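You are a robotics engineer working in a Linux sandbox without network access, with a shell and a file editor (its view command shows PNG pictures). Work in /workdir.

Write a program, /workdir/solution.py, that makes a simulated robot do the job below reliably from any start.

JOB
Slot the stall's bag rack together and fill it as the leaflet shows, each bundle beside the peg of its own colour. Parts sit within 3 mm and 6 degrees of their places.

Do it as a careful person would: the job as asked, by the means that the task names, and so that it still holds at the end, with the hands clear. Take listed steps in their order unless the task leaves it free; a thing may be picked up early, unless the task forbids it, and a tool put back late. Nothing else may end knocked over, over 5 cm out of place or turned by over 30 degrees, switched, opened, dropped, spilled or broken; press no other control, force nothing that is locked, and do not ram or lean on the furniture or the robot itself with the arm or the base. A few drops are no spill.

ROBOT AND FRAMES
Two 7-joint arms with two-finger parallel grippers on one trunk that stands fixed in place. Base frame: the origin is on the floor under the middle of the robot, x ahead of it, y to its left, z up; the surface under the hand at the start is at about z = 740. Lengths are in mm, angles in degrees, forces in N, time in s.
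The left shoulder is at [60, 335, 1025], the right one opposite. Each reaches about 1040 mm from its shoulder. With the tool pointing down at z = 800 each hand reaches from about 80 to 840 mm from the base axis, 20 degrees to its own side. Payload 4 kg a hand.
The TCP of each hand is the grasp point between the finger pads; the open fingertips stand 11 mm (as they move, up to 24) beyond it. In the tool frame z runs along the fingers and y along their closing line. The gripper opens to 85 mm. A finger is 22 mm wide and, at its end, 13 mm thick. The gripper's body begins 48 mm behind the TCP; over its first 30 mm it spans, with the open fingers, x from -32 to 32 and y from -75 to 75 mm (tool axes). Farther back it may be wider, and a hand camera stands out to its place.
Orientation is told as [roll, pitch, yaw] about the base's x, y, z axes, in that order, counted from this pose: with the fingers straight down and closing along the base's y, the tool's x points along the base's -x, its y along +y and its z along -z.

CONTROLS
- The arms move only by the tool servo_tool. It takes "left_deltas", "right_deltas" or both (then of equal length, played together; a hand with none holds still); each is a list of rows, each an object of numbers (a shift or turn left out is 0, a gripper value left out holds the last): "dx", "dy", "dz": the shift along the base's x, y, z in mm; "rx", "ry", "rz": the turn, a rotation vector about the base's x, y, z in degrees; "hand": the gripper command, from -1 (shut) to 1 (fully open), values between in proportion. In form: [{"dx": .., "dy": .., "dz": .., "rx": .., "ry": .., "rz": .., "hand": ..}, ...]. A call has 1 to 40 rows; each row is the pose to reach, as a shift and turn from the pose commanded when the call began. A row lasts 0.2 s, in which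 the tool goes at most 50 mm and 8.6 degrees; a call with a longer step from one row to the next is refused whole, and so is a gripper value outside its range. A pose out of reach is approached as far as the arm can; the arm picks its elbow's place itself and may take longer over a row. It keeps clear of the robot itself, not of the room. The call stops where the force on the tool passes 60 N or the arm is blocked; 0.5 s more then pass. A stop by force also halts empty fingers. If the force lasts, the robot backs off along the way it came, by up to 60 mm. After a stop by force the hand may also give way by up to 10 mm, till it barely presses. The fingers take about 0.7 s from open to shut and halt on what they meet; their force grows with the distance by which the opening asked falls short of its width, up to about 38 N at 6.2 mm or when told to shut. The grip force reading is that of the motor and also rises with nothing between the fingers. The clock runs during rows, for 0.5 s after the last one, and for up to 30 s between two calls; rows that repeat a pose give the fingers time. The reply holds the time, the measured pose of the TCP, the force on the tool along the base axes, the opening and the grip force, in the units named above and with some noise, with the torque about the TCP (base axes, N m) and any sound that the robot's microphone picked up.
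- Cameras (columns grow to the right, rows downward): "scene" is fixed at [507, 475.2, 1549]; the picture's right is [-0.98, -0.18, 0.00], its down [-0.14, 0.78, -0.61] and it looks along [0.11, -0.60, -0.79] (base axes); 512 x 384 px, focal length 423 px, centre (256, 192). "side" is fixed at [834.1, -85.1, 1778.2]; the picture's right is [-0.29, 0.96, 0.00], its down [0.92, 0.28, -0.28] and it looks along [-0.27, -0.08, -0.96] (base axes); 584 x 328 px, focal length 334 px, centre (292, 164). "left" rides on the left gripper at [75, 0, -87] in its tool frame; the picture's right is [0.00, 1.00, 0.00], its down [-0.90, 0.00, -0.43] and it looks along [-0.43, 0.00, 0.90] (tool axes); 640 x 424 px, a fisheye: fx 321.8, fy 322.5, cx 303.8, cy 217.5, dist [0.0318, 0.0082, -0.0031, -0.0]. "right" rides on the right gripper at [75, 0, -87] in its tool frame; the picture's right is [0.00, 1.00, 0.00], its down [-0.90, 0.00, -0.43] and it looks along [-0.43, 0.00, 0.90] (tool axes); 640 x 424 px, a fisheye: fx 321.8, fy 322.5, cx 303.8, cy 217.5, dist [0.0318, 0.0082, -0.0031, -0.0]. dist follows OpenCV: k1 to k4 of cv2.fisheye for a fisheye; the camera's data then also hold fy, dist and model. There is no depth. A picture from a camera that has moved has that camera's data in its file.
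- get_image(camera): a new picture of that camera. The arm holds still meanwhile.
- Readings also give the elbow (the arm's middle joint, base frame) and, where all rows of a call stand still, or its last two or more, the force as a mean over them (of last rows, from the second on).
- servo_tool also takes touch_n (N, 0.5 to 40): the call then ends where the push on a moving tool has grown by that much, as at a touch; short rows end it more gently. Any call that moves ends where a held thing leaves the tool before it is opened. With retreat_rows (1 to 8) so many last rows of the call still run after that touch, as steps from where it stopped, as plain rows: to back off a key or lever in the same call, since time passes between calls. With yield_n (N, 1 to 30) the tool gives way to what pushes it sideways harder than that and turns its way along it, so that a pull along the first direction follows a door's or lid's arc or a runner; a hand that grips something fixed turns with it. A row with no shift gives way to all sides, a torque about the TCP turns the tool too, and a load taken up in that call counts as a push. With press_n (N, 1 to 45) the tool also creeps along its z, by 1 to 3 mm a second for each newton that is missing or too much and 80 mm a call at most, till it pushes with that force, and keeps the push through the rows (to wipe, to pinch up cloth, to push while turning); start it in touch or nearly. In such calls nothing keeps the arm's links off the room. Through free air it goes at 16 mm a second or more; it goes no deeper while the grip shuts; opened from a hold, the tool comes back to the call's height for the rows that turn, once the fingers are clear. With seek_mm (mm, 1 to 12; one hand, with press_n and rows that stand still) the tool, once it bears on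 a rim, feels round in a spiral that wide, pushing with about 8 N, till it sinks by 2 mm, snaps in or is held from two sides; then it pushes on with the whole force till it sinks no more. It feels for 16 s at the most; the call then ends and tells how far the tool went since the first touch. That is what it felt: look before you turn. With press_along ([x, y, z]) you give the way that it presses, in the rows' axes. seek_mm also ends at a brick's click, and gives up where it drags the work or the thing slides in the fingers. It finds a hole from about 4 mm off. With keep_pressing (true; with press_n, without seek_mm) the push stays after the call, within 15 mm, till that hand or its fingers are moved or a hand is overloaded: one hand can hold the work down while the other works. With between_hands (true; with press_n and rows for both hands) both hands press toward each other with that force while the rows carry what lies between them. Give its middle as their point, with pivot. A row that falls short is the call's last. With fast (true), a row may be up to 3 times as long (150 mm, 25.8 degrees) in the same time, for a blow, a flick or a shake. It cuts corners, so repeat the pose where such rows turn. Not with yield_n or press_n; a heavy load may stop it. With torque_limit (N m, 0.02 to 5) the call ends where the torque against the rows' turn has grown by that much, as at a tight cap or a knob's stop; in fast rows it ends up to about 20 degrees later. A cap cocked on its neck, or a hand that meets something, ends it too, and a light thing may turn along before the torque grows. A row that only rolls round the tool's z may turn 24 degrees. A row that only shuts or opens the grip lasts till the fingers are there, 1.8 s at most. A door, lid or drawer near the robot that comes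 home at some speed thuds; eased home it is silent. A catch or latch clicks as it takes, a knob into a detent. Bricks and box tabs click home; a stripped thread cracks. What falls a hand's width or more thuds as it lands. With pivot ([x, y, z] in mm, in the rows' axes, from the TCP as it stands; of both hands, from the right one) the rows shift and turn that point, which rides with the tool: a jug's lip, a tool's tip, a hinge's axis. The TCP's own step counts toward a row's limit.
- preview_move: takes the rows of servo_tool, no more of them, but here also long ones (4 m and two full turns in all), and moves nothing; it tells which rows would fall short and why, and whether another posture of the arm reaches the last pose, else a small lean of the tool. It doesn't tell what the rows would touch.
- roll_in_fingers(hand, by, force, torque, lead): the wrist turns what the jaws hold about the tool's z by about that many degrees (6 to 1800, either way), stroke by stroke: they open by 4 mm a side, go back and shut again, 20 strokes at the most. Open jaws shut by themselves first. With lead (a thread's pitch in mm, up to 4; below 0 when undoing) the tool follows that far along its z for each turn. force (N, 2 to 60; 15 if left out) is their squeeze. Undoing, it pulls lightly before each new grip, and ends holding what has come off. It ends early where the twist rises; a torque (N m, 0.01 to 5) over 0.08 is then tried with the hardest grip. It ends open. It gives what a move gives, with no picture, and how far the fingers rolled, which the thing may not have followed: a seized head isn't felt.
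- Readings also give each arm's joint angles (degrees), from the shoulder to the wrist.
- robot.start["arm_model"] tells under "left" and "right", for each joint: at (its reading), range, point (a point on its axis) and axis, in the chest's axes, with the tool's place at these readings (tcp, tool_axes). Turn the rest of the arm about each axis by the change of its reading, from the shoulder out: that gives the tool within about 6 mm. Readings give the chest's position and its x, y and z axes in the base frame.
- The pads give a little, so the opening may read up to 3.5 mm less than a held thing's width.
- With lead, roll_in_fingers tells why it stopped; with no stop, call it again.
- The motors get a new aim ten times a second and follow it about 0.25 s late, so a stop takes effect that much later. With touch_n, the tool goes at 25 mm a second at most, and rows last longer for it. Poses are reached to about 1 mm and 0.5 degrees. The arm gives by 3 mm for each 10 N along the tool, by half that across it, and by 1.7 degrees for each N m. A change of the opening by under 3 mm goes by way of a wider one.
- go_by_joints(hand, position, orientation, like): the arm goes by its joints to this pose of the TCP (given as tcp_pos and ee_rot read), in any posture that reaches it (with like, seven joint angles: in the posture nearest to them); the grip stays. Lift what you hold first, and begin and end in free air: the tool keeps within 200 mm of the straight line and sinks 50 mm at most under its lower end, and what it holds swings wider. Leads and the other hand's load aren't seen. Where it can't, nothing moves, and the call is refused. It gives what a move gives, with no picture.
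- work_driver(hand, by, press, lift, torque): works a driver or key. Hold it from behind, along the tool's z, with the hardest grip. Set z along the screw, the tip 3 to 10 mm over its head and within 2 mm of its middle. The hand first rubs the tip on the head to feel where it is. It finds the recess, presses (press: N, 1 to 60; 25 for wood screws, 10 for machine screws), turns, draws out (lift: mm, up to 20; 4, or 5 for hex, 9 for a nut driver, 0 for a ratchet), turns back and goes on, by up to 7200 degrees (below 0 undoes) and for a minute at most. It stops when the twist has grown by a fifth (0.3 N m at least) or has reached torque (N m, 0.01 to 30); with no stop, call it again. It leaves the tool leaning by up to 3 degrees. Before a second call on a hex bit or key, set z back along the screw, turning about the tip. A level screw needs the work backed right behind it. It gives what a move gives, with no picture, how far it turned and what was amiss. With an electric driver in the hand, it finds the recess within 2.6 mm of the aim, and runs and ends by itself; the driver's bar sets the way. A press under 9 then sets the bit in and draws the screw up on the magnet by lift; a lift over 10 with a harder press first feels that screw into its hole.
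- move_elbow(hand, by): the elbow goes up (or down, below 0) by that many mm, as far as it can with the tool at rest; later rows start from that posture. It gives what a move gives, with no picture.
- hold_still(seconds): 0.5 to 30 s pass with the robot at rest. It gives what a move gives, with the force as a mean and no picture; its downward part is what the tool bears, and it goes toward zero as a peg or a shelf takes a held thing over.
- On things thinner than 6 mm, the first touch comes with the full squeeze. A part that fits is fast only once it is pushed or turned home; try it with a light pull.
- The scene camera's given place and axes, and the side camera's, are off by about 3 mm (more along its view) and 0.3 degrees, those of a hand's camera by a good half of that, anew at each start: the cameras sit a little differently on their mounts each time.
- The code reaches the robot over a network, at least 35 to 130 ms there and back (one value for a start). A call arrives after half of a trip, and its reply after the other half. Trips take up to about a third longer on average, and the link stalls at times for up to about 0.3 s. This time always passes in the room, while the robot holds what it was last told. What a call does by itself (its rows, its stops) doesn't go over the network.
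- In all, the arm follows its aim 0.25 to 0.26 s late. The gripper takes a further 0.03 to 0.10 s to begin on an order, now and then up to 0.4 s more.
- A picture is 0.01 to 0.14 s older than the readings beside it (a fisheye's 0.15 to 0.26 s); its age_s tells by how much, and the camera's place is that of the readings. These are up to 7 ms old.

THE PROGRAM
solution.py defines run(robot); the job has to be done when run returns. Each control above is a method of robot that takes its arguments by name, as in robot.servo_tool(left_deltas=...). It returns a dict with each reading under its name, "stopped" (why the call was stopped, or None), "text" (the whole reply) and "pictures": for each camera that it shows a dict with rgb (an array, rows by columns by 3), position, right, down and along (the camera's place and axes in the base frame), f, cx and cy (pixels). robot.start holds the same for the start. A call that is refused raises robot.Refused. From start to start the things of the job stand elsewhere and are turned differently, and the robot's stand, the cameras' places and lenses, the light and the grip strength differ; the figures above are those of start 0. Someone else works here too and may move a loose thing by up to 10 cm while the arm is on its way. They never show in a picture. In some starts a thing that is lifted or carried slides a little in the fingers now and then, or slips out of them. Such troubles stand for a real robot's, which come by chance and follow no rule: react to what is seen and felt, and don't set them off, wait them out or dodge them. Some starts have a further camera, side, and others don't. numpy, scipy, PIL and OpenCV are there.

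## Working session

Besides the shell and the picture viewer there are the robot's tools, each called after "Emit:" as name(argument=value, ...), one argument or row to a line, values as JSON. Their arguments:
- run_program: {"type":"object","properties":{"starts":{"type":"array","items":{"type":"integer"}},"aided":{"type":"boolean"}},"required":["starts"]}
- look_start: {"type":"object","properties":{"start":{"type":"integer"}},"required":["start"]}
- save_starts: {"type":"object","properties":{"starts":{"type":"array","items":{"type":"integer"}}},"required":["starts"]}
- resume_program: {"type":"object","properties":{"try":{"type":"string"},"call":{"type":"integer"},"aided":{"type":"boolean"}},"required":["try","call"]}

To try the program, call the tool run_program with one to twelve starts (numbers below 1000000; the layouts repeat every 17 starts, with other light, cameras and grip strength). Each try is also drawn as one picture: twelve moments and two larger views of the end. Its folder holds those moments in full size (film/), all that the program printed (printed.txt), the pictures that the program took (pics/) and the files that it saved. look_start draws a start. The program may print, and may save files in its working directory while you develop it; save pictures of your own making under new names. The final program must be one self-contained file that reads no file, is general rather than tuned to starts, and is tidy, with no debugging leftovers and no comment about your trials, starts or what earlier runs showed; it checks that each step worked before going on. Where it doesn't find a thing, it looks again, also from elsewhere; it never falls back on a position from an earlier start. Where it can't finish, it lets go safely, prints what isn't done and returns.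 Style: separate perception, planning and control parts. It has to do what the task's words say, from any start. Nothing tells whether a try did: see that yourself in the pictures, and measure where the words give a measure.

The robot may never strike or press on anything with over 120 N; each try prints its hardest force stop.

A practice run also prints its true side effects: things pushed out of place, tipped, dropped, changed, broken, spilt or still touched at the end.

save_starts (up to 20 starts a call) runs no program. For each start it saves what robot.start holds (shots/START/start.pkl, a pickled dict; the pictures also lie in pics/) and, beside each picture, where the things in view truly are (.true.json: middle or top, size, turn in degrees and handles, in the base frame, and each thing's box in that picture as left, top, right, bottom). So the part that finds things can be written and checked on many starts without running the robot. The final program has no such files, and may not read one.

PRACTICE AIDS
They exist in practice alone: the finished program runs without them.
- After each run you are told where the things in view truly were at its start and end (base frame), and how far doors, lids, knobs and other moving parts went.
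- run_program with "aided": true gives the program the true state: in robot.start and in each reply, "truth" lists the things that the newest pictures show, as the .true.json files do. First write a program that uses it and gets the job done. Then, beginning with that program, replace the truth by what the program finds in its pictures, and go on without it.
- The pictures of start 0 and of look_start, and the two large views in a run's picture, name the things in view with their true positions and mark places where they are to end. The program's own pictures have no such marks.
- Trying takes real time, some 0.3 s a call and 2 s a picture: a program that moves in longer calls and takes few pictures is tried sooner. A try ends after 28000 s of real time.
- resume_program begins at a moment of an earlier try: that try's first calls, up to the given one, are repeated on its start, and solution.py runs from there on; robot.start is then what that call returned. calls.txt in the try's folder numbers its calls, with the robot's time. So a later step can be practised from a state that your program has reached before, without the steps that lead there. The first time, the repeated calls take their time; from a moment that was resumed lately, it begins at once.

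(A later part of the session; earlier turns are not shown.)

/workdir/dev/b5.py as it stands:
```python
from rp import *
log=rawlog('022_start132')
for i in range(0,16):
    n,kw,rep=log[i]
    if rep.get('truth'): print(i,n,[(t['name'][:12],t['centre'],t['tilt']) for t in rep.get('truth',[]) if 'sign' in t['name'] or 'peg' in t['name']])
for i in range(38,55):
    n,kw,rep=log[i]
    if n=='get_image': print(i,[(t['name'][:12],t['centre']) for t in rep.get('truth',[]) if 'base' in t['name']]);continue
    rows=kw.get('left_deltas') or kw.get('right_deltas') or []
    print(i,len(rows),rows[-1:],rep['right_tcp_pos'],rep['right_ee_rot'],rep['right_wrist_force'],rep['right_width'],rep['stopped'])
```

```bash
cd /workdir; cat /tmp/b5.py; cat dev/flat.py; sed -n 215,500p src/55_plan.py
```

```text
import sys; sys.path.insert(0,'/workdir/dev')
from rp import *
import time
sol.CAP=[0]; exec(open('/workdir/dev/flat.py').read(),vars(sol))
for run in sys.argv[1:]:
    e=next(events(run,'map_table')); sc,ob,args=e.load(); shots=args[0]; st=e.log[0][2]
    arms=[Arm(s,st['arm_model'][s],np.array(st['chest position'])) for s in('left','right')]
    ob.map_table(shots); t0=time.process_time()
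    try: sol.candidate(sc,Planner(sc,arms),shots); print(run,'ok',round(time.process_time()-t0),flush=True)
    except RuntimeError as x: print(run,x)

FLAT = []
def candidate(sc, pl, shots):
    sc.frames['top'] = find_table_edge(sc.table, shots, sc.boxes()).pose
    right = pl.arms[1]; bs = sorted(sc.all(BUNDLE), key=lambda b: sc.pose(b.place)[0, 3]); keep = [b.place for b in bs]
    try:
        for k in (2, 1):
            for b, place in zip(bs, keep): b.place = place
            moves = []
            for b, y in zip(bs[:k], (30, -70)):
                chain = pl.moves(b, [[Place('rack', level(0, y, 51.5))]])
                if chain and chain[0].target: moves.append(chain[0]); b.place = chain[0].target
            if len(moves) < k: continue
            b = bs[k]; p = sc.pose(b.place); p = p @ turn(Z, 180 * (p[0, 1] > 0))
            flat = p @ shift(0, 75, -34.5) @ turn(X, -90)
            tools = [p @ shift(0, -36, 51.5 - 12 + 24) @ turn(Z, yaw) @ turn(X, lean) @ DOWN for yaw in (0, 180) for lean in (0,)]
            tools = [t for t in tools if right.margin(t) > 5 and gripper_boxes(0).gaps(t[None], sc.obstacles([b]), 10.)[0] > 2]
            b.place = Place('table', flat, awry=True); ok = pl.haul(b)
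            print('cand', k, b, place_of(flat).round(), round(yaw_of(flat)), len(tools), bool(ok))
            if ok and tools: return b, moves, p, tools[0]
    finally:
        del sc.frames['top']
        for b, place in zip(bs, keep): b.place = place
    raise RuntimeError('no candidate')
def debug_hook(self):
    if FLAT: return
    b, moves, p, tool = candidate(self.scene, self.planner, self._shots); FLAT.append(b)
    for move in moves: self.make(move)
    self.travel(self.right, shift(z=50) @ tool, 0.0); self.right.glide(tool)
    self.right.feel(shift(*62 * p[:3, 1]) @ tool, 10.0); self.right.rise(80.0)
    raise Lost('knocked over for the test')
Job.debug_hook = debug_hook
_map = Observer.map_table
def map_table(self, shots):
    Job._shots = shots; return _map(self, shots)
Observer.map_table = map_table
def next_move(self):
    b = FLAT[0]
    if not b.place: raise RuntimeError('not found')
    if not b.place.awry: raise RuntimeError('STANDING')
    chain = self.to_stop(b) or self.shove(b)
    if not chain: raise RuntimeError('no way')
    return chain[0]
Planner.next_move = next_move
CAP[0] = 330
RESCUES = {shape: [edge_grasps(shape, (16.0, 24.0), (22, 13)), face_grasps(shape)] for shape in (SIDE, WALL, SIGN)}
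RESCUES |= {BUNDLE: [edge_grasps(BUNDLE, (41.0, 46.0, 54.0, 68.0), (28, 18), (0, -12, 12, -21, 21))],
            POST: [post_grasps()]}
STEM_GRASPS = peg_grasps(8.0, (18.0, 26.0), ((-24, 90, 8, 0), (-27, 75, 7, 3), (-25, 105, 7, 1), (-25, 120, 6, 1),
                                             (-23, 150, 5, 1), (-22, 180, 8, 0), (-22, 180, 5, 2)))
HEAD_GRASPS = peg_grasps(19.0, (26.0, 32.0), ((5, 90, 8, 0), (1, 90, 8, 1), (10, 90, 8, 2), (4, 75, 5.5, 1),
                                              (3, 60, 3.5, 2), (3, 105, 5.5, 2), (4, 30, 5, 2), (4, 0, 9, 0)))
RESCUES[PEG] = [STEM_GRASPS, HEAD_GRASPS]

# Poses in mid-air, above the rack, among which one is sought where both hands can hold a part.
MEETINGS = (np.array([level(x, 0, TABLE + z, yaw) @ turn(X, lean) for x in (440, 520, 600) for z in (260, 320)
                      for yaw in (0, -25, 25, -50, 50) for lean in (0, -25, 25)])[:, None]
            @ np.array([turn(Y, roll) for roll in range(0, 360, 15)])).reshape(-1, 4, 4)
APPROACH, MEETING_APPROACH, RUN_UP = 70.0, 130.0, 14.0
OVERHANG_FOOTING = 17.0               # how far inside the table's edge the middle of an overhanging bundle stays


def clearance_cost(gaps):
    return np.where(gaps > 0, 10 / np.maximum(gaps, 1.5) - 1 + 12 * np.maximum(1.5 - gaps, 0), np.inf)


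@dataclass
class Option:
    """One end of a move: the part's pose as gripped (in the frame of its place), the opening and any drop."""
    local: np.ndarray
    opening: float
    drop: float


@dataclass
class Move:
    """A part's way to its next place; with no pick it is held already, with no target it is only taken up."""
    part: Part
    arm: Arm
    grasp: np.ndarray
    width: float
    cost: float
    pick: Option = None
    target: Place = None
    put: Option = None
    offer: np.ndarray = None          # the other hand's pose, if the part is taken from it
    slide: np.ndarray = None          # the fingers' way, if the part is not gripped but slid along
    drag: bool = False                # they then press on its top, and do not push from behind


def cheapest(moves):
    return min((move for move in moves if np.isfinite(move.cost)), key=lambda move: move.cost, default=None)


def cost_of(chain):
    return sum(move.cost + 12 for move in chain) if chain else np.inf


class Planner:
    """Chooses hands, grasps and stops on the way for the scene as it is known."""
    MOST_TRIES = 12

    def __init__(self, scene, arms):
        self.scene, self.arms = scene, arms
        self.failures = {(part, arm): [] for part in scene.parts for arm in arms}
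        self.blocked = []             # tool poses on the way to which the hand has met something

    def failed(self, move):
        self.failures[move.part, move.arm].append(move)

    def tries(self, part):
        return sum(len(self.failures[part, arm]) for arm in self.arms)

    def wear(self, part, arm, poses):
        """A cost for grasps near those that have failed, so that the next try is made another way."""
        changes = [poses - move.grasp for move in self.failures[part, arm]]
        return sum(4 * np.exp(-(length(place_of(change)) / 25) ** 2 - (length(change[:, :3, 2]) / 0.4) ** 2)
                   for change in changes)

    def variants(self, part, place, picking):
        """The part's poses in the grip at a place, with their costs and drops.

        The closing fingers can tip a plate within its slot. A bundle can be tipped in its bay, so that a finger fits
        between it and its neighbour; else it is let go a little above its seat, and must then be held near its middle.
        """
        shape, local = part.shape, place.local
        if picking and place.frame == 'stand':
            pivot = shift(z=7 - shape.size[2] / 2)
            foot = level(*place_of(local @ pivot), yaw_of(local))
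            return [(foot @ turn(X, lean) @ inv(pivot), abs(lean), 0.0) for lean in (0, -2.5, 2.5, -4.5, 4.5)]
        if picking or shape is not BUNDLE or not place.depth:
            return [(local, 0.0, 0.0)]
        edges = [(shift(*shape.size / 2 * (0, side, -1)), -2.5 * side) for side in (1, -1)]
        return ([(local, 0.0, 0.0)] + [(local @ edge @ turn(X, lean) @ inv(edge), 1.0, 0.0) for edge, lean in edges]
                + [(local, 2 + 0.5 * drop, drop) for drop in np.arange(9.0, 40.0, 3.0)])

    def options(self, part, place, arm, picking, ignored=(), grasps=None):
        """For each of some grasps, the cost of its best use at a place (or infinity), and that use."""
        grasps, frame = grasps or GRASPS[part.shape], self.scene.frames[place.frame]
        rescue = grasps.rescue
        variants = [(place.local, 0.0, 0.0)] if rescue else self.variants(part, place, picking)
        variants = [(pose @ turned, cost, drop) for turned in grasps.symmetries for pose, cost, drop in variants]
        tools = np.array([shift(z=drop) @ frame @ local for local, _, drop in variants])[:, None] @ grasps.poses
        margins = np.minimum(arm.margin(tools), arm.margin(shift(z=place.depth + 12) @ tools))
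        if rescue:
            margins = np.minimum(margins, arm.margin(tools @ shift(z=-APPROACH)))
        margins[arm.margin(arm.pulled_in(shift(z=place.depth + 60) @ tools), strict=False) < 0] = 0
        costs = (np.array([cost for _, cost, _ in variants])[:, None] + 0.08 * np.maximum(45 - margins, 0)
                 + 0.03 * np.maximum(angle(tools[..., :3, 2], -Z) - 45, 0)
                 + 0.01 * np.maximum(-arm.sign * tools[..., 1, 3], 0))
        flattest = 0.1 if rescue else -0.94 if part.shape is PEG and not picking else -0.3
        off_middle = abs(apply(grasps.poses, [PAD_DEPTH * Z])[:, 0, 0])
        costs += np.outer([drop > 0 for _, _, drop in variants], 0.45 * off_middle)
        costs[(margins < 1) | (tools[..., 2, 2] > flattest)] = np.inf
        for pose in self.blocked if rescue else ():
            costs[(length(place_of(tools - pose)) < 15) & (length((tools - pose)[..., :3, 2]) < 0.2)
                  & (abs(tools[..., :3, 1] @ pose[:3, 1]) > 0.95)] = np.inf
        others = self.scene.obstacles([part, *ignored]).near(place_of(self.scene.pose(place)), 420)
        live = np.isfinite(costs)
        costs[live] += clearance_cost(gripper_boxes(grasps.width).gaps(tools[live], others, 10.0))
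        live = np.isfinite(costs)
        itself = part.shape.boxes.at(self.scene.pose(place)) if picking and part.shape is not PEG else Boxes()
        widths = np.array(grasps.openings if picking else [grasps.width + grasps.play])
        gaps = np.array([np.minimum(gripper_boxes(width, APPROACH * rescue).gaps(tools[live], others + itself, 10.0),
                                    (width - grasps.width) / 2 if picking else 10.0) for width in widths])
        openings = np.zeros(costs.shape)
        openings[live] = widths[gaps.argmax(0)]
        costs[live] += clearance_cost(gaps.max(0))
        best = costs.argmin(0)
        return costs.min(0), [Option(variants[v][0], openings[v, g], variants[v][2]) for g, v in enumerate(best)]

    def moves(self, part, stops, ignored=()):
        """The cheapest chain of moves that takes a part to one of the last stops, by way of the earlier ones.

        The stops are given as lists of places; the search takes in one more list at a time, from the last.
        """
        grasps = GRASPS[part.shape]

        @cache
        def at(place, arm, picking):
            return self.options(part, place, arm, picking, ignored)

        def hop(source, target):
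            found = []
            for arm in self.arms:
                pick_costs, picks = at(source, arm, True)
                if np.isfinite(pick_costs).any():
                    put_costs, puts = at(target, arm, False)
                    costs = pick_costs + put_costs + grasps.costs + self.wear(part, arm, grasps.poses)
                    g = costs.argmin()
                    found.append(Move(part, arm, grasps.poses[g], grasps.width, costs[g], picks[g], target, puts[g]))
            return cheapest(found)

        def best_chain(source, onward):
            return min(([move, *rest] for target, rest in onward if (move := hop(source, target))),
                       key=cost_of, default=None)

        if part.place.awry or not any(np.isfinite(at(part.place, arm, True)[0]).any() for arm in self.arms):
            return self.rescue(part, ignored, False)
        onward = [(place, []) for place in stops[-1]]
        for places in stops[-2::-1]:
            if (chain := best_chain(part.place, onward)) and cost_of(chain) < 45:
                return chain
            onward += [(place, chain) for place in places if (chain := best_chain(place, onward))]
        upright = self.scene.pose(part.place)[2, 2] > 0.97
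        stored = part.place.frame in ('bar', 'stand') and part.place.depth > 6 and upright
        return best_chain(part.place, onward) or self.rescue(part, ignored, stored)

    def rescues(self, part):
        """The grasps for a fallen part; those with no width leave it unknown how the part is then held."""
        if part.shape is not PEG:
            return RESCUES[part.shape]
        return RESCUES[PEG] + snatches(self.scene.pose(part.place), self.scene.frames['rack'])

    def rescue(self, part, ignored, stored):
        """A chain that takes a part up by any grasp from which there is a way on, or else snatches it.

        For a part that is well stored already, only a way to its seat is of any use.
        """
        found = []
        for grasps, arm in itertools.product(self.rescues(part), self.arms):
            costs, picks = self.options(part, part.place, arm, True, ignored, grasps)
            costs += grasps.costs + self.wear(part, arm, grasps.poses)
            costs += [100 if not grasps.width else 0 if usual(pose) else 6 for pose in grasps.poses]
            found += [Move(part, arm, grasps.poses[g], grasps.width, costs[g], picks[g])
                      for g in np.flatnonzero(np.isfinite(costs))]
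        (seats, stops), best = self.destinations(part) if found else ([], []), None
        for move in sorted((move for move in found if move.width), key=lambda move: move.cost)[:60]:
            if best and best[1].cost < 60 and move.cost > best[0].cost + 3:
                break
            grasp = held_as(part, move.grasp)
            if onward := self.onward(part, move.arm, grasp, move.width, places=(seats, [] if stored else stops)):
                to_rack = not onward.target or onward.target.frame == 'rack'
                onward.cost += 50 * (part.shape not in (BUNDLE, PEG) and part in self.scene.due() and not to_rack)
                best = min(best, [move, onward], key=cost_of)
        snatch = cheapest(move for move in found if not move.width and not stored)
        return best or (snatch and [snatch])

    def slides(self, part):
        """The free ways along which a part could be slid, each with the more cost the less it opens the part up."""
        scene, pose = self.scene, self.scene.pose(part.place)
        body, others = part.shape.boxes.at(pose), scene.obstacles([part]).near(place_of(pose), 450)
        tools = [(gripper_boxes(grasps.openings[0]), (pose @ grasps.poses)[(pose @ grasps.poses)[:, 2, 2] < -0.5])
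                 for grasps in self.rescues(part)]
        stride = sum(len(poses) for _, poses in tools) // 150 + 1
        lengthwise = yaw_of(pose @ turn(Y, 90 * (part.shape in (PEG, POST))))
        runs = np.arange(0.0, 50 + 0.8 * part.shape.size.max(), 5.0)
        found = []
        for heading in range(0, 360, 15):
            moves = np.array([shift(*apply(turn(Z, lengthwise + heading), run * X)) for run in runs])
            gaps = body.gaps(moves, others, 2.0)
            free = (gaps > min(gaps[0], 0) - 3) & (scene.room_at(place_of(moves @ pose)) > 25)
            ways = []
            for move in moves[np.minimum.accumulate(free) & (runs > 15)][::-3]:
                count = sum(np.sum(hand.gaps(move @ poses[::stride], others, 3.0) > 2)
                            for hand, poses in tools if len(poses))
                ways.append((40 / (count + 1) + length(place_of(move)) / 25 + 3 * (heading % 180 > 0), place_of(move)))
            found += sorted(ways, key=lambda way: way[0])[:2]
        return sorted(found, key=lambda way: way[0])

    def shove(self, part):
        """A chain of one move, in which the shut fingers slide a fallen part out of a corner."""
        scene, pose = self.scene, self.scene.pose(part.place)
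        if not (part.place.awry or part.shape is PEG and (part.place.frame == 'table' or pose[2, 2] < 0.9)):
            return None
        if scene.lies_flat(part):
            return self.haul(part) if 'top' in scene.frames else None
        others, hand, found = scene.obstacles([part]).near(place_of(pose), 450), gripper_boxes(0, APPROACH), []
        for (cost, slide), drag in itertools.product(self.slides(part), (False, True)):
            if found and cost + 14 * drag > cheapest(found).cost:
                continue
            starts, run = nudges(part.shape, pose, unit(slide), others, drag), slide + RUN_UP * unit(slide) * (not drag)
            shares = np.linspace(0, 1, int(length(run) / 12) + 2)
            paths = np.array([shift(*share * run) for share in shares])[:, None] @ starts
            gaps = hand.gaps(paths.reshape(-1, 4, 4), others, 10.0).reshape(paths.shape[:2]).min(0)
            aside = length(np.cross(apply(starts, [finger_reach(0) * Z])[:, 0] - place_of(pose), unit(slide)))
            for arm in self.arms if len(starts) else ():
                costs = (cost + 14 * drag + aside / 8 + clearance_cost(gaps) / 2 + angle(starts[:, :3, 2], -Z) / 15
                         + 2 * self.wear(part, arm, inv(pose) @ starts))
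                costs[arm.margin(paths).min(0) < 1] = np.inf
                if np.isfinite(costs.min()):
                    start = inv(pose) @ starts[costs.argmin()]
                    found.append(Move(part, arm, start, 0.0, costs.min(), slide=run, drag=drag))
        return [cheapest(found)] if found else None

    def haul(self, part):
        """A chain of one move, in which the open fingers drag a flat bundle till a corner of it overhangs the table."""
        scene, place = self.scene, part.place
        pose, top, others = scene.pose(place), scene.frames['top'], scene.obstacles([part])
        lying, half = level(*place_of(pose), yaw_of(pose)), BUNDLE.size[1] / 2
        presses = [inv(pose) @ lying @ pinch(0, half, tilt, yaw) @ shift(z=-finger_reach(85))
                   for yaw in (90, -90) for tilt in (0, -15, 15)]
        found = []
        for y, yaw in itertools.product(range(-450, 451, 30), (30, -30, 150, -150)):
            aim = top @ level(OVERHANG_FOOTING, y, half, yaw)
            path = line(lying, aim, 24) @ inv(lying) @ pose
            effort = distance(lying, aim) / 25 + abs(wrap(yaw_of(aim) - yaw_of(lying))) / 8
            gaps, inward = BUNDLE.boxes.gaps(path, others, 1.0), apply(inv(top), place_of(path))[:, 0]
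            room = scene.room_at(place_of(path) + np.outer(np.maximum(100 - inward, 0), top[:3, 0]))
            if gaps.min() < min(gaps[0], 0) - 3 or gaps[-1] < 1 or room.min() < min(room[0] - 10, 60):
                continue
            found.append(cheapest(
                Move(part, arm, press, 85.0, effort + self.wear(part, arm, press[None]) + np.sum(clearance_cost(
                    gripper_boxes(85, APPROACH).gaps(path @ press, others, 10.0).min() - 2)),
                     target=Place('table', path[-1], awry=True), drag=True)
                for arm in self.arms for press in presses if arm.margin(path @ press).min() > 5))
        moves = sorted(filter(None, found), key=lambda move: move.cost)[:8]
        for move in moves:
            part.place = move.target
            move.cost += cost_of(self.rescue(part, (), False))
        part.place = place
        return cheapest(moves) and [cheapest(moves)]

    def centre(self, part):
        """A chain of one move, in which the shut fingers push a bundle by its end to the middle of its own bay."""
        scene, seat = self.scene, seats_for(part)[0]
        meant = scene.pose(seat)
        offset = apply(inv(meant), place_of(scene.pose(part.place)))
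        if part.shape is not BUNDLE or part.place.awry or length(offset) > 8:
            return None
        end, tilts = np.sign(offset[0]), np.tile((0, -12, 12, -24, 24), 2)
        poses = np.array([pinch(end * (BUNDLE.size[0] / 2 + FINGER), BUNDLE.size[2] / 2 - 16, tilt, yaw)
                          for tilt, yaw in zip(tilts, np.repeat((90, -90), 5))]) @ shift(z=-finger_reach(0))
        slide = -end * RUN_UP * meant[:3, 0]
        costs = abs(tilts) / 12 + clearance_cost(gripper_boxes(0).gaps(meant @ poses, scene.obstacles([part]), 10.0))
        move = cheapest(Move(part, arm, pose, 0.0, cost + 0.08 * max(45 - margin, 0), target=seat, slide=slide)
                        for arm in self.arms for pose, cost, margin in zip(poses, costs, arm.margin(meant @ poses))
                        if margin > 1)
        return move and [move]

    def destinations(self, part):
```

```bash
cd /workdir; cat src/60_control.py; cat dev/rp.py; ls runs | tail -12
```

```text
# ======================================================================================================
# Control
# ======================================================================================================

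class Setback(Exception):
    """A step did not work out; the job plans anew."""


class Lost(Setback):
    """Something is not where it was thought to be; the job looks over the table before it plans anew."""


class Hand:
    """One hand: its readings, its camera, what it holds and its basic moves."""

    def __init__(self, robot, side):
        self.robot, self.side, self.readings = robot, side, robot.start
        self.arm = Arm(side, robot.start['arm_model'][side], np.array(robot.start['chest position']))
        self.mount = CAMERA_MOUNT
        self.other = None
        self.part = None
        self.grip = np.eye(4)         # the held part's pose in the tool frame
        self.span = 0.0               # the held part's width between the pads
        self.balked = False           # whether the held part has failed to go in, as one does that has slid
        self.pose = self.measured()   # the tool's pose, as a blend of what was commanded and what was read
        self.gain = 1.0               # the share of the last reading in that blend

    def reading(self, name):
        return np.array(self.readings[f'{self.side}_{name}'], float)

    def measured(self):
        roll, pitch, yaw = self.reading('ee_rot')
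        return shift(*self.reading('tcp_pos')) @ turn(Z, yaw) @ turn(Y, pitch) @ turn(X, roll) @ DOWN

    @property
    def width(self):
        return float(self.reading('width'))

    @property
    def spin(self):
        return -self.arm.sign * self.reading('joint angles')[6]

    def holds(self, span, spare=np.inf):
        """Whether the opening fits something of this width between the pads."""
        return span > 0 and -min(3.5, 0.6 * span) < self.width - span < spare

    def take(self, part, grasp, span, pose):
        """Note that the pads have closed on a part, which they square up, from a pose in which it was last seen."""
        grip = inv(grasp)
        self.part, self.span, self.balked = part, span, False
        self.grip = grip @ twist(sliding_freedoms(grip) * untwist(grasp @ inv(self.pose) @ pose))
        part.place, part.seat, part.held = None, None, True

    def load(self):
        """The held part in the tool frame."""
        return self.part.shape.boxes.at(self.grip) if self.part else Boxes()

    def body(self, width=None):
        return gripper_boxes(width or self.width) + self.load()

    def boxes(self):
        """The room that the hand and its arm take up."""
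        elbow, wrist = self.reading('elbow'), apply(self.pose, -self.arm.hand * Z)
        return (gripper_boxes(self.width).at(self.pose) + Boxes.bar(wrist, elbow, 45)
                + Boxes.bar(elbow, self.arm.shoulder, 50))

    def shot_of(self, picture):
        return Shot(picture, self.boxes().grown(1.0) + self.other.boxes(), self.pose @ self.mount)

    def look(self):
        return self.shot_of(self.robot.get_image(camera=self.side)['pictures'][self.side])

    def servo(self, poses, opening=None, **options):
        """Play poses as the rows of one call; tells whether the hand got to the last of them."""
        start, rows = self.pose, []
        for pose in poses:
            six = np.r_[place_of(pose) - place_of(start), untwist(pose @ inv(start))[3:]]
            rows.append(dict(zip(('dx', 'dy', 'dz', 'rx', 'ry', 'rz'), np.round(six, 3).tolist())))
            if opening is not None:
                rows[-1]['hand'] = float(np.clip(opening / 42.5 - 1, -1, 1))
        self.readings = self.other.readings = self.robot.servo_tool(**{f'{self.side}_deltas': rows}, **options)
        missed = untwist(inv(poses[-1]) @ self.measured())
        if self.readings['stopped'] or length(missed[:3]) > 5: print('   servo', self.side, missed.round(1), self.reading('wrist_force'), (self.readings['stopped'] or '')[:90])  # DBG
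        free = not self.readings['stopped'] and 'press_n' not in options
        arrived = free and length(missed[:3]) < 7 and length(missed[3:]) < 3
        doubt = self.gain + 0.05 + 1.7 * min(distance(start, poses[-1]) / 80, 1)
        self.gain = doubt / (doubt + 1) if arrived else 1.0
        self.pose = poses[-1] @ twist(self.gain * missed)
        return arrived

    @property
    def wound_up(self):
        """Whether the shoulder is turned the other way round, where its first joint soon runs out of range."""
        first, second = self.reading('joint angles')[:2]
        return abs(first) > 95 or second < -30

    def swing_to(self, goal):
        """Go to a pose by the joints, and take the usual posture there."""
        self.readings = self.other.readings = self.robot.go_by_joints(
            hand=self.side, position=place_of(goal).tolist(), like=[-15, 15, 0, 95, 0, 70, 0],
            orientation=Rotation.from_matrix((goal @ DOWN)[:3, :3]).as_euler('xyz', degrees=True).tolist())
        self.pose, self.gain = self.measured(), 1.0
        print('   unwound', self.side, self.reading('joint angles'), self.readings['stopped'])  # DBG

    def follow(self, legs, opening=None, mm=40.0, degrees=7.0, **options):
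        """Follow finely sampled paths one after the other, coming to rest between them."""
        rows, last = [], self.pose
        for leg in legs:
            if distance(last, leg[-1]) > 0.05 or turned_between(np.array([last, *leg])).sum() > 0.05:
                rows += [*resample(np.array([last, *leg]), mm, degrees), leg[-1]]
                last = leg[-1]
        rows = np.array([*rows, last])
        turned = turned_between(np.array([self.pose, *rows])).cumsum()
        calls = np.maximum(np.arange(len(rows)) // 40, 0) if turned[-1] < 150 else (turned // 140).astype(int)
        parts = [piece for call in np.unique(calls)
                 for piece in np.array_split(rows[calls == call], (np.sum(calls == call) + 39) // 40)]
        return all(self.servo(piece, opening, **options) for piece in parts)

    def glide(self, goal, **options):
        """Go straight to a pose nearby."""
        return self.follow([self.arm.pulled_in(line(self.pose, goal))], **options)

    def feel(self, goal, force, mm=5.0):
        """Go straight to a pose, gently, unless something pushes back with this force."""
        return self.glide(goal, mm=mm, degrees=2.0, touch_n=force)

    def rise(self, by, force=15.0):
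        return self.feel(shift(z=by) @ self.pose, force)

    def advance(self, by, force=15.0, mm=5.0):
        """Go along the fingers, or back if by is negative."""
        return self.feel(self.pose @ shift(z=by), force, mm)

    def seek(self, radius):
        """Feel round on a rim for the way in, and push down."""
        self.servo([self.pose] * 3, press_n=11.0, press_along=[0, 0, -1], seek_mm=radius)

    def open(self, width):
        self.servo([self.pose] * 2, width)

    def shut(self):
        self.open(0.0)
from dbg import *
def loadlog(run):
    f=sorted(glob.glob(f'/workdir/runs/{run}*/log.pkl'))[-1] if not run.startswith('/') else run
    log=pickle.load(open(f,'rb'))
    for _,_,rep in log:
        for p in (rep.get('pictures') or {}).values(): p['rgb']=cv2.imdecode(p['rgb'],1)
    return log
class End(Exception): pass
class Replay:
    class Refused(Exception): pass
    def __init__(s,log,stop=None,strict=True): s.log=log; s.start=log[0][2]; s.i=0; s.stop=stop or len(log)-1; s.strict=strict
    def __getattr__(s,name):
        def call(**kw):
            if s.i>=s.stop: raise End
            s.i+=1; n,k,rep=s.log[s.i]
            if n!=name or set(k)!=set(kw) or (name=='get_image' and k!=kw): raise End(f'diverged at {s.i}: {n} {list(k)} vs {name} {list(kw)}')
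            return rep
        return call
def replay(run,stop=None,quiet=True):
    """job state just before call stop+1"""
    import builtins
    r=Replay(loadlog(run),stop); job=Job(r)
    sol.print=(lambda *a,**k:None) if quiet else (lambda *a,**k:builtins.print('[%d]'%r.i,*a))
    try: job.do()
    except End as e:
        if e.args: print(e)
    except Setback as e: print('Setback',e)
    sol.print=builtins.print
    return job,r
def calls(run,stop=None):
    """replay and collect every match_part call: (index, part, pose, shots, slack, blockers, span, match, kind, truth)"""
    import builtins,inspect
    r=Replay(loadlog(run),stop); job=Job(r); out=[]; orig=Observer.match_part
    def mp(self,part,pose,shots,slack,blockers,span=0.0):
        m=orig(self,part,pose,shots,slack,blockers,span)
        tr=[t for k in (r.i-1,r.i) for t in (r.log[k][2].get('truth') or [])] if r.log[r.i-1][0]=='get_image' else r.log[r.i][2].get('truth')
        out.append(dict(i=r.i,part=copy.copy(part),pose=pose,shots=shots,slack=slack,blockers=blockers,span=span,match=m,kind=inspect.stack()[1].function,truth=tr,look=self.scene.lookalikes(part) if part.shape is PEG else None,hands={h.side:h.pose for h in (job.left,job.right)},rack=self.scene.frames['rack']))
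        return m
    Observer.match_part=mp; sol.print=lambda *a,**k:None
    try: job.do()
    except (End,Setback) as e: print('end',r.i,e)
    Observer.match_part=orig; sol.print=builtins.print
    for c in out:
        c['shape']=c['part'].shape.name; c['colour']=c['part'].colour; del c['part']
    return out
SHAPES={s.name:s for s in (SIDE,WALL,SIGN,POST,BUNDLE,PEG)}
def show(c,poses=None,half=110,k=2,gamma=.8):
    ims=[]; shp=SHAPES[c['shape']]
    poses=poses or [c['match'].pose if c['match'] else c['pose']]
    for sh in c['shots']:
        u,v=sh.project(place_of(poses[0]))[0]; H,W=sh.rgb.shape[:2]; u=np.clip(u,half,W-half); v=np.clip(v,half,H-half)
        im=draw(sh,[(shp,p,col) for p,col in zip(poses,((0,255,255),(255,0,255)))],k=k,blockers=c['blockers'],crop=(u-half,u+half,v-half,v+half),gamma=gamma)
        im=cv2.resize(im,(int(2*half*k),)*2); cv2.putText(im,f"{c['i']} {c['kind']}",(5,18),0,.6,(255,255,0),2); ims.append(im)
    return ims
NAMES={'side':'slotted side','wall':'cross wall','sign':'stall sign','post':'sign post','peg':'marker peg','bundle':'bag bundle'}
def dataset(*runs):
    for run in runs:
        for c in pickle.load(open(f'/tmp/set_{run}.pkl','rb')):
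            c['run']=run; c['get']=lambda c=c:[Shot(s['pic'],s['boxes'],s['pose']) for s in c['shots']]
            ts=[t for t in c['truth'] or [] if NAMES[c['shape']] in t['name'] and (c['shape'] not in('peg','bundle') or c['colour'] in t['name'])]
            c['t']=min(ts,key=lambda t:length(t['centre']-place_of(c['pose'])),default=None)
            yield c
def terr(c,pose):
    t=c['t']
    if t is None or pose is None: return None
    ctr=apply(pose,[0,0,-7]) if c['shape']=='peg' else place_of(pose)
    return np.r_[(ctr-t['centre'])@pose[:3,:3],angle(pose[:3,2],Z)-t['tilt']]
def fmt(v): return '-' if v is None else '['+' '.join('%.1f'%x for x in v)+']'
def pose_of(rep,s):
    roll,pitch,yaw=rep[f'{s}_ee_rot']; return shift(*rep[f'{s}_tcp_pos'])@turn(Z,yaw)@turn(Y,pitch)@turn(X,roll)@DOWN
def rawlog(run):
    out=[]
    for name in sorted(glob.glob(sorted(glob.glob(f'/workdir/runs/{run}*'))[-1]+'/log*.pkl')):
        f=open(name,'rb')
        try:
            while True: out.append(pickle.load(f))
        except Exception: pass
    return out
def pic(log,i):
    p=dict(list(log[i][2]['pictures'].values())[0]); p['rgb']=cv2.imdecode(p['rgb'],1); return p
def tr(log,i,name=''): return [t for t in log[i][2].get('truth') or [] if name in t['name']]
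class Ev:
    def __init__(s,log,e,run): s.log,s.e,s.i,s.name,s.run=log,e,e['i'],e['name'],run
    def unpack(s,v,scene):
        k=v[0]
        if k=='shot':
            p=dict(s.log[v[1][0]][2]['pictures'][v[1][1]]); p['rgb']=cv2.imdecode(p['rgb'],1)
            sh=Shot(p,Boxes(v[3],v[4]),v[2]); sh._i=v[1]; return sh
        if k=='part': return scene.parts[v[1]]
        if k=='boxes': return Boxes(v[1],v[2])
        if k=='place': return Place(**{a:b for a,b in v[1].items() if a!='snug'})
        if k=='match': return Match(**v[1])
        if k=='shape': return SHAPES[v[1]]
        if k=='list': return [s.unpack(x,scene) for x in v[1]]
        return v[1]
    def scene(s,which='scene'):
        sc=Scene(); d=s.e[which]; sc.frames=dict(d['frames'])
        for p,(a,b,h) in zip(sc.parts,d['parts']): p.place=s.unpack(a,sc); p.seat=p.place if b[0]=='place' else None; p.held=h
        for p,l in zip(sc.parts,d.get('last',())): p.last=l
        return sc
    def load(s):
        sc=s.scene(); return sc,Observer(sc),[s.unpack(a,sc) for a in s.e['args']]
    def part(s):
        return next((Scene().parts[a[1]] for a in s.e['args'] if a[0]=='part'),None)
    def truth(s,part,near):
        ts=[t for k in (s.i-1,s.i) for t in tr(s.log,k,NAMES[part.shape.name]) if part.shape not in (PEG,BUNDLE) or part.colour in t['name']]
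        t=min(ts,key=lambda t:length(t['centre']-near),default=None)
        return t if t and length(t['centre']-near)<40 else None
def events(runs,*names):
    for run in runs.split():
        log=rawlog(run)
        for e in pickle.load(open(sorted(glob.glob(f'/workdir/runs/{run}*'))[-1]+'/events.pkl','rb')):
            if not names or e['name'] in names: yield Ev(log,e,run)
R10='010_start5 010_start0 010_start13 010_start2 010_start3 010_start12'
026_start185
027_start165
027_start171
027_start173
027_start181
027_start183
027_start185
028_start165
028_start171
028_start181
028_start183
028_start185
```

```bash
cd /workdir; cat src/70_job.py
```

```text
# ======================================================================================================
# The job
# ======================================================================================================

class Job:
    HOVERS = (50.0, 16.0)             # how far above its first possible contact a held part is looked at
    LEFT_STOPS = ((-80, 250, 90), (100, 250, 90), (60, 230, 180), (0, 300, 270))
    RIGHT_STOPS = ((0, -60, 90), (-130, -350, 90), (0, -350, 90), (130, -350, 90), (120, -300, 180), (100, -230, 270),
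                   (-80, -230, 270))
    LAST_STOPS = ((-30, -130, 270), (30, -60, 180), (-30, 40, 90))
    MOST_STEPS, MOST_TROUBLES = 80, 7

    def __init__(self, robot):
        self.robot = robot
        self.hands = self.left, self.right = Hand(robot, 'left'), Hand(robot, 'right')
        self.left.other, self.right.other = self.right, self.left
        self.scene = Scene()
        self.observer = Observer(self.scene)
        self.planner = Planner(self.scene, [self.left.arm, self.right.arm])
        self.surveys = 0
        self.stale = False            # whether the table is to be looked over as soon as the hands are empty

    def hand_of(self, arm):
        return self.left if arm is self.left.arm else self.right

    # ---- getting about

    def way(self, hand, goal, opening=None):
        """The legs of a clear way to a pose, direct or round by the hand's own side; None if there is none."""
        arm, other = hand.arm, hand.other
        room = hand.body(opening), self.scene.obstacles(), other.boxes() + other.load().at(other.pose)
        goal = arm.pulled_in(goal)
        if legs := route(arm, hand.pose, goal, *room, hand.spin):
            return legs
        back = route(arm, arm.parked(), goal, *room, None)
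        out = back and route(arm, hand.pose, arm.parked(), *room, hand.spin)
        return out and out + back

    def park(self, hand):
        """Send a hand aside: by its joints if it finds no plain way, or if it is empty and its shoulder wound up."""
        legs = self.way(hand, hand.arm.parked())
        if not (legs and hand.follow(legs)) or (hand.wound_up and not hand.part):
            hand.rise(max(TABLE + 290 - hand.pose[2, 3], 0))
            hand.swing_to(hand.arm.parked())

    def travel(self, hand, goal, opening=None):
        """Take a hand to a pose by a clear way, sending the other hand aside if need be."""
        if hand.wound_up and not hand.part:
            self.park(hand)
        other, legs = hand.other, self.way(hand, goal, opening)
        crossing = hand.arm.sign * (goal[1, 3] - other.pose[1, 3]) < 0
        if legs is None or crossing and not other.part:
            self.park(other)
            legs = self.way(hand, goal, opening)
        if legs is None and not self.way(hand, hand.arm.parked()):
            self.park(hand)
            legs = self.way(hand, goal, opening)
        if legs is None:
            raise Setback(f'no clear way for the {hand.side} hand')
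        arrived = hand.follow(legs, opening)
        self.check_grip(hand)
        if not arrived:
            raise Setback(f'the {hand.side} hand fell short')

    def check_grip(self, hand):
        if hand.part and not hand.holds(hand.span):
            part, hand.part = hand.part, None
            self.scene.lose(part, hand.pose @ hand.grip)
            print('LOST', part, 'width', hand.width, 'at', place_of(hand.pose).round())  # DBG
            raise Lost(f'the {part} slipped out')

    # ---- looking

    def fixed_shots(self, pictures):
        arms = self.left.boxes() + self.right.boxes()
        return [Shot(picture, arms) for name, picture in pictures.items() if name not in ('left', 'right')]

    def tour(self, hand, centre, stops):
        """Pictures from above, at stops given as x and y from a centre, and yaw; a blocked stop is left out."""
        shots = []
        for x, y, yaw in stops:
            goal = level(centre[0] + x, centre[1] + y, TABLE + 250 + 130 * bool(hand.part), yaw) @ DOWN
            while hand.arm.margin(goal) < 10 and goal[0, 3] > 400:
                goal = shift(-10) @ goal
            with contextlib.suppress(Setback):
                self.travel(hand, goal, None if hand.part else 85.0)
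                shots.append(hand.look())
        return shots

    def first_look(self):
        """Locate the hands' cameras on their mounts; returns the pictures of the start."""
        pictures = self.robot.start['pictures']
        for hand in self.hands:
            mount = camera_mount(pictures[hand.side], hand.pose)
            hand.mount = hand.mount if mount is None else mount
        shots = [hand.shot_of(pictures[hand.side]) for hand in self.hands] + self.fixed_shots(pictures)
        self.observer.find_rack(shots)
        return shots

    def survey(self, others):
        """Look over the whole table, each time from slightly other places, and find anew all that is not seated."""
        scene, observer = self.scene, self.observer
        for hand in self.hands:
            if hand.pose[2, 3] < TABLE + 220:
                hand.rise(TABLE + 240 - hand.pose[2, 3])
        centre = place_of(scene.middle()) + apply(turn(Z, 137 * self.surveys), 30 * X) * bool(self.surveys)
        shots = self.tour(self.left, centre, self.LEFT_STOPS) + self.tour(self.right, centre, self.RIGHT_STOPS)
        self.surveys, self.stale = self.surveys + 1, False
        if not observer.find_rack(shots):
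            raise Lost('the base is not to be seen')
        if self.surveys == 1:
            observer.find_missing(shots)
        else:
            observer.recheck(observer.tie(shots))
        shots = observer.tie(shots)
        observer.find_missing(shots)
        print('missing', [str(part) for part in scene.parts if not part.place], list(scene.frames))  # DBG
        for part in scene.parts:
            if not part.place and not part.held:
                self.search(part, shots)
        observer.map_table([*shots, *others])

    def inspect(self):
        """Look over the finished rack; tells whether all that can work loose still sits as it should."""
        hand = self.left if self.scene.frames['rack'][1, 0] > 0 else self.right          # the one on the pegs' side
        stops = np.multiply(self.LAST_STOPS, (1, -hand.arm.sign, -hand.arm.sign))
        shots = self.observer.tie(self.tour(hand, place_of(self.scene.middle()), stops))
        for part in self.scene.parts:
            if part.shape in (SIDE, WALL) or self.observer.check_place(part, part.seat, shots, 0.6):
                continue
            if not self.observer.confirm(part, shots):
                self.scene.lose(part)
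                raise Lost(f'the {part} is no longer in its place')
        return not self.scene.due()

    def search(self, part, shots):
        """Look from all round for a part that the survey has not found standing."""
        observer = self.observer
        guess = observer.locate_fallen(part, shots)
        for pose in (guess and guess.pose, part.last):
            if pose is not None and not part.place:
                closer = observer.tie(self.circle(place_of(pose)))
                observer.find_fallen(part, shots, closer)
        print('FOUND', part, part.place and (place_of(self.scene.pose(part.place)).round(), self.scene.pose(part.place)[2, :3].round(2), part.place.frame, part.place.awry, round(part.place.depth)))  # DBG

    def circle(self, spot):
        """Pictures of a place on the table from all round."""
        shots = []
        hands = [hand for hand in self.hands if not hand.part]
        for eyes in np.split(eyes_round(np.r_[spot[:2], TABLE + 50], 330, (30,)), 6):
            for hand, pose in self.planner.lookouts([(hand, hand.arm, hand.pose) for hand in hands], eyes, spot)[:4]:
                try:
                    self.travel(hand, pose, 85.0)
                except Setback:
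                    continue
                shots.append(hand.look())
                break
        return shots

    def watch(self, hand):
        """Bring the other hand to where it sees the part that this one holds; tells whether there is such a place."""
        watcher = hand.other
        if watcher.wound_up:
            self.park(watcher)
        held = hand.pose @ hand.grip
        posts = self.planner.watchposts(watcher.arm, watcher.pose, hand.part, held, hand.pose, hand.boxes())
        for post in posts[:6]:
            if distance(post, watcher.pose) < 0.01 and watcher.width > 80:
                return True
            if legs := self.way(watcher, post, 85.0):
                return watcher.follow(legs, 85.0)
        return False

    def look_at(self, hand, target, watched):
        """Pictures of a place from the working hand and the watching one, tied to the place's fixture."""
        shots = [hand.look()] + ([hand.other.look()] if watched else [])
        if target.frame == 'table':
            return shots
        tied = self.observer.register(target.frame, shots, hand.load().at(hand.pose).grown(1.0))
        if not tied:
            raise Lost(f'the {target.frame} is not where it was')
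        return tied

    # ---- one move

    def reach_for(self, hand, move, way_out):
        """Bring the open fingers round a part, looking at it on the way; returns the part's pose as gripped."""
        scene, part = self.scene, move.part
        planned = scene.pose(part.place)
        tool = scene.frames[part.place.frame] @ move.pick.local @ move.grasp
        height = max(45.0, TABLE + BUNDLE.size[2] + 40 - tool[2, 3]) if move.target else APPROACH
        self.travel(hand, shift(*height * way_out) @ tool, move.pick.opening)
        for above in (35.0, 0.0) if height > 75 else (0.0,):
            if not self.observer.confirm(part, [hand.look()]):
                scene.lose(part)
                raise Lost(f'the {part} is not where it was')
            goal = scene.pose(part.place) @ inv(planned) @ tool
            if length(untwist(inv(tool) @ goal)[3:]) > 12:
                raise Lost(f'the {part} seems to have turned')
            if distance(goal, tool) > 6:
                raise Setback(f'the {part} has moved')
            hand.glide(shift(*(place_of(hand.pose - goal) @ way_out - 3) * way_out) @ goal)
            stop = shift(*above * way_out) @ goal
            if move.target:
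                clear = hand.feel(stop, 5.0) or distance(hand.pose, stop) < 4.5
            else:
                clear = self.sound(hand, stop, finger_reach(move.width) - finger_reach(move.pick.opening))
            if not clear:
                self.planner.blocked.append(goal)
                hand.feel(shift(*40 * way_out) @ hand.pose, 15.0)
                raise Lost(f'the fingers met something on their way to the {part}')
        return goal @ inv(move.grasp)

    def sound(self, hand, goal, growth):
        """Go to a pose where the fingertips, which grow longer as they shut, will just clear what the part lies on."""
        if hand.feel(goal @ shift(z=-6), 4.0):
            hand.advance(growth + 9, 3.0, 2.0)
        print('   sounded', untwist(inv(goal) @ hand.pose).round(1), round(growth, 1))  # DBG
        hand.advance(-growth - 0.5)
        return distance(hand.pose, goal) < 4

    def pick(self, hand, move):
        """Grip a part and lift it clear."""
        part = move.part
        way_out = Z if move.target else -(self.scene.frames[part.place.frame] @ move.pick.local @ move.grasp)[:3, 2]
        gripped, depth = self.reach_for(hand, move, way_out), part.place.depth
        hand.shut()
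        print('   width', hand.width)  # DBG
        fits = hand.holds(move.width, 3.0 if move.target or part.shape is PEG else 10.0)
        if fits or part.shape is PEG and hand.width > 5:
            hand.take(part, move.grasp, move.width if fits else 2 * PEG.STEM_RADIUS, gripped)
            free = hand.rise(depth + 10, 20.0) or (not move.target and hand.advance(-30.0, 20.0))
            if free and not move.target:
                hand.rise(90.0)
            self.check_grip(hand)
            if free:
                return None if fits else self.lay_down(hand)
            hand.part = None
            self.scene.lose(part, gripped)
        hand.open(move.pick.opening)
        hand.feel(shift(*50 * way_out) @ hand.pose, 15.0)
        raise Lost(f'the {part} could not be lifted')

    def examine(self, hand):
        """See how a part is held that was not gripped in the usual way, or that may have shifted since."""
        watched = self.watch(hand)
        if not watched:
            x, y, z = place_of(self.scene.middle()) + 330 * Z - place_of(hand.pose)
            self.travel(hand, shift(min(x, 0), y + 60 * hand.arm.sign, z) @ hand.pose)
            watched = self.watch(hand)
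        shots = [hand.look()] + ([hand.other.look()] if watched else [])
        hand.grip = inv(held_as(hand.part, inv(self.observer.examine(hand.part, hand.pose, hand.grip, shots))))

    def take_over(self, hand, move):
        """Take a part from the other hand in mid-air."""
        giver, part = hand.other, move.part
        turned = inv(giver.grip) @ inv(move.offer) @ move.pick.local
        ready = move.pick.local @ move.grasp @ shift(z=-MEETING_APPROACH)
        self.travel(giver, move.offer)
        self.travel(hand, ready, move.pick.opening)
        self.travel(giver, move.offer)
        if distance(hand.pose, ready) > 15:
            raise Setback('the hands found no way to meet')
        grip = self.observer.in_hand(part, giver.pose, giver.grip, [giver.look(), hand.look()])
        giver.grip = giver.grip if grip is None else grip
        gripped = giver.pose @ giver.grip @ turned
        goal = gripped @ move.grasp
        if hand.glide(goal @ shift(z=-50)) and hand.feel(goal, 4.0):
            hand.shut()
        print('   taken', hand.width, untwist(inv(goal) @ hand.pose).round(1), hand.reading('wrist_force'))  # DBG
        if not hand.holds(move.width, 3.0):
            hand.open(move.pick.opening)
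            hand.glide(goal @ shift(z=-MEETING_APPROACH))
            self.check_grip(giver)
            raise Setback(f'the {part} could not be handed over')
        giver.open(giver.width + 14)
        giver.part = None
        hand.take(part, move.grasp, move.width, gripped)
        giver.advance(-APPROACH)
        giver.glide(giver.pose @ shift(z=APPROACH - MEETING_APPROACH))
        self.check_grip(hand)

    def sight(self, hand, target, option, watched):
        """Measure the held part and its place; returns the tool's pose with the part in it."""
        shots = self.look_at(hand, target, watched)
        lead = 0.03 if hand.balked and hand.part.shape is not PEG else 0.1
        grip = self.observer.in_hand(hand.part, hand.pose, hand.grip, shots, lead)
        hand.grip = hand.grip if grip is None else grip
        return self.scene.frames[target.frame] @ option.local @ inv(hand.grip)

    def align(self, hand, target, option, height, watched, within=4.0):
        """Bring the held part to a height over its place, by sight; returns the tool's pose with the part in it."""
        goal = self.scene.frames[target.frame] @ option.local @ inv(hand.grip)
        for _ in range(3):
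            hand.feel(shift(z=height) @ goal, 8.0)
            self.check_grip(hand)
            before, goal = goal, self.sight(hand, target, option, watched)
            if not self.planner.leaves_room(hand.part, shift(z=option.drop) @ goal, hand.span):
                raise Setback(f'the {hand.part} has shifted too far in the fingers')
            change = untwist(inv(before) @ goal)
            print('   change', change.round(1))  # DBG
            if length(change[:3]) < within and length(change[3:]) < 1.5:
                break
        return goal

    def lower(self, hand, goal, target, option):
        """Lower the held part to a tool pose, seeking the way in if it bears early; tells whether it got there."""
        def short():
            return hand.pose[2, 3] - goal[2, 3]

        hand.feel(shift(z=min(max(target.depth, option.drop) + 6, short())) @ goal, 6.0)
        if option.drop:
            return hand.feel(shift(z=option.drop) @ goal, 5.0, 3.0)
        hand.feel(shift(z=-12) @ goal, *(3.0, 1.5) if hand.part.shape is BUNDLE else (5.0, 3.0))
        for _ in range(2):
            self.check_grip(hand)
            before = short()
            print('   short', round(short(), 1), (place_of(hand.pose) - place_of(goal)).round(1))  # DBG
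            if before < 2.5 or not target.depth or hand.part.shape is BUNDLE:
                break
            hand.seek(3.0)
            print('   sought', round(short(), 1), (place_of(hand.pose) - place_of(goal)).round(1))  # DBG
            if short() > before - 2:
                break
        return short() < 6.5

    def put(self, hand, target, option):
        """Set the held part into a place, let go of it and check where it rests."""
        scene, part = self.scene, hand.part
        high, low = max(target.depth, option.drop) + np.array(self.HOVERS)
        self.travel(hand, shift(z=high) @ scene.frames[target.frame] @ option.local @ inv(hand.grip))
        watched = self.watch(hand)
        for attempt in range(4):
            if attempt != 1:
                self.align(hand, target, option, high, watched)
            goal = self.align(hand, target, option, low, watched)
            if part.shape is BUNDLE and target.depth:                  # its bay is too roomy to guide it
                goal = self.align(hand, target, option, option.drop or 5.0, watched, 1.0)
            if self.lower(hand, goal, target, option):
                goal = self.sight(hand, target, option, watched)
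                error = untwist(inv(shift(z=option.drop) @ goal @ hand.grip) @ hand.pose @ hand.grip)
                print('   home', error.round(1))  # DBG
                if not target.depth or (length(error[:2]) < 5 and abs(error[2]) < 6.5 and length(error[3:]) < 5):
                    break
            hand.balked = True
            hand.rise(low - (hand.pose[2, 3] - goal[2, 3]), 25.0)
            self.check_grip(hand)
        else:
            self.stale = True
            raise Setback(f'the {part} does not go in')
        if part.shape is not BUNDLE:
            hand.feel(shift(z=-15) @ hand.pose, 9.0, 2.5)
        hand.open(option.opening)
        place = Place(target.frame, target.local if part.shape is BUNDLE else option.local, target.depth)
        hand.part, part.held, part.place = None, False, place
        hand.rise(45.0)
        if not self.observer.check_place(part, place, self.look_at(hand, target, watched)):
            scene.lose(part)
            raise Lost(f'the {part} is not where it was put')
        if part.place is not place and target.frame != 'table':
            raise Setback(f'the {part} does not sit right')

    def lay_down(self, hand):
        """Lay a held part that can go nowhere else on the bare table, however it hangs."""
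        part, goal = hand.part, self.planner.last_resort(hand.arm, hand.part, hand.grip, hand.width)
        self.travel(hand, shift(z=25) @ goal)
        hand.feel(shift(z=-15) @ goal, 4.0)
        hand.open(min(hand.width + 20, 85))
        hand.part = None
        self.scene.lose(part, hand.pose @ hand.grip)
        hand.rise(80.0)
        raise Lost(f'the {part} had to be laid down')

    def shove(self, hand, move):
        """Slide a fallen part along with the shut fingers."""
        scene, part = self.scene, move.part
        planned = scene.pose(part.place)
        self.travel(hand, planned @ move.grasp @ shift(z=-APPROACH), 0.0)
        self.observer.confirm(part, [hand.look()])
        start = shift(*place_of(scene.pose(part.place) - planned)) @ planned @ move.grasp
        hand.glide(start @ shift(z=3 - APPROACH))
        scene.lose(part)
        if self.sound(hand, start, 1.0) or move.drag:
            if move.drag:
                hand.glide(shift(z=-6) @ hand.pose)
                print('   pressing', hand.reading('wrist_force'))  # DBG
            hand.feel(shift(*move.slide) @ hand.pose, 8.0)
            part.last = shift(*place_of(hand.pose - start)[:2]) @ part.last
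            print('   shoved', place_of(hand.pose - start).round(), move.slide.round(), move.drag, hand.reading('wrist_force'))  # DBG
            hand.feel(shift(*-8 * unit(move.slide) * (not move.drag) + 8 * Z * move.drag) @ hand.pose, 8.0)
        hand.advance(-APPROACH)
        raise Lost(f'the {part} had to be slid along')

    def haul(self, hand, move):
        """Press the open fingers on a flat bundle and drag it to a place."""
        scene, part = self.scene, move.part
        self.travel(hand, scene.pose(part.place) @ move.grasp @ shift(z=-APPROACH), 85.0)
        there = self.observer.confirm(part, [hand.look()])
        scene.lose(part)
        start, goal = part.last @ move.grasp, scene.pose(move.target) @ move.grasp
        if there and hand.glide(shift(z=30) @ start) and not hand.feel(shift(z=-8) @ start, 4.0):
            hand.glide(shift(z=-4) @ hand.pose)
            pressed = hand.pose
            print('   pressing', place_of(pressed - start).round(1), hand.reading('wrist_force'))  # DBG
            if distance(pressed, start) < 8:
                hand.feel(level(*place_of(goal)[:2], pressed[2, 3], yaw_of(goal @ inv(start)))
                          @ shift(*-place_of(pressed)) @ pressed, 14.0)
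                part.last = hand.pose @ inv(pressed) @ part.last
                print('   hauled', untwist(inv(goal) @ hand.pose).round(1), hand.reading('wrist_force'))  # DBG
        hand.rise(APPROACH)
        raise Lost(f'the {part} had to be slid along')

    def nudge(self, hand, move):
        """Push a bundle by its end to the middle of its bay."""
        part, seat, back = move.part, move.target, shift(*-move.slide)
        part.nudges += 1
        self.travel(hand, shift(z=45) @ back @ self.scene.pose(seat) @ move.grasp, 0.0)
        self.look_at(hand, seat, False)
        goal = self.scene.pose(seat) @ move.grasp
        if hand.feel(back @ goal, 4.0):
            hand.feel(goal, 6.0, 2.0)
            hand.feel(back @ goal, 6.0)
        hand.rise(70.0)
        hand.open(85.0)
        if not self.observer.check_place(part, seat, self.look_at(hand, seat, False)):
            self.scene.lose(part)
            raise Lost(f'the {part} is not where it was pushed')

    def make(self, move):
        hand = self.hand_of(move.arm)
        print('MOVE', move.part, hand.side, 'pick' * bool(move.pick), 'offer' * (move.offer is not None), move.target and (move.target.frame, place_of(move.target.local).round().tolist(), move.put and (float(move.put.drop), round(move.put.local[2, 1], 2))), 'pad', apply(move.grasp, 14 * Z).round(), move.grasp[:3, 2].round(1), round(move.cost), 't', self.left.readings['t'])  # DBG
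        try:
            if move.slide is not None:
                return self.nudge(hand, move) if move.target else self.shove(hand, move)
            if move.drag:
                return self.haul(hand, move)
            if move.offer is not None:
                self.take_over(hand, move)
            elif move.pick:
                self.pick(hand, move)
            if move.target:
                self.put(hand, move.target, move.put)
        except Setback:
            self.planner.failed(move)
            raise

    # ---- the steps

    def step(self, troubles):
        """Make one move: on with a part that is held, or else the next that the leaflet asks for."""
        for hand in self.hands:
            if hand.part:
                move = None
                if len(troubles) < 4:
                    self.examine(hand)
                    self.check_grip(hand)
                    regrip = bool(troubles) and not isinstance(troubles[-1], Lost)
                    move = self.planner.onward(hand.part, hand.arm, inv(hand.grip), max(hand.span, hand.width), regrip)
                return self.make(move) if move else self.lay_down(hand)
        move = self.planner.next_move()
        if move is None:
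            raise Lost(f'no way was found to bring the {self.scene.due()[0]} into the rack')
        return self.make(move)

    def debug_hook(self):  # DBG
        pass  # DBG

    def work(self):
        """Go through the leaflet's steps, one move at a time; troubles are the setbacks since the last good move."""
        troubles = []
        for _ in range(self.MOST_STEPS):
            try:
                lost = bool(troubles) and isinstance(troubles[-1], Lost)
                if lost or not self.surveys or self.stale and not any(hand.part for hand in self.hands):
                    self.survey([] if self.surveys else self.first_look())
                    self.debug_hook()  # DBG
                if not self.scene.due() and self.inspect():
                    return
                self.step(troubles)
                troubles = []
            except (Setback, self.robot.Refused) as setback:
                troubles.append(setback)
                print('Setback:', setback)
                if len(troubles) > self.MOST_TROUBLES:
                    return

    def finish(self):
        """Let go of anything still held, take the hands clear, and tell how the job stands."""
        for hand in self.hands:
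            with contextlib.suppress(Setback, self.robot.Refused):
                if hand.part:
                    self.lay_down(hand)
            with contextlib.suppress(Setback, self.robot.Refused):
                self.park(hand)
        left = [str(part) for part in self.scene.parts if not part.seat]
        print(f'Not done; not in the rack: {", ".join(left)}.' if left else 'Done: the rack is built and filled.')


def run(robot):
    job = Job(robot)
    try:
        job.work()
    finally:
        job.finish()
```

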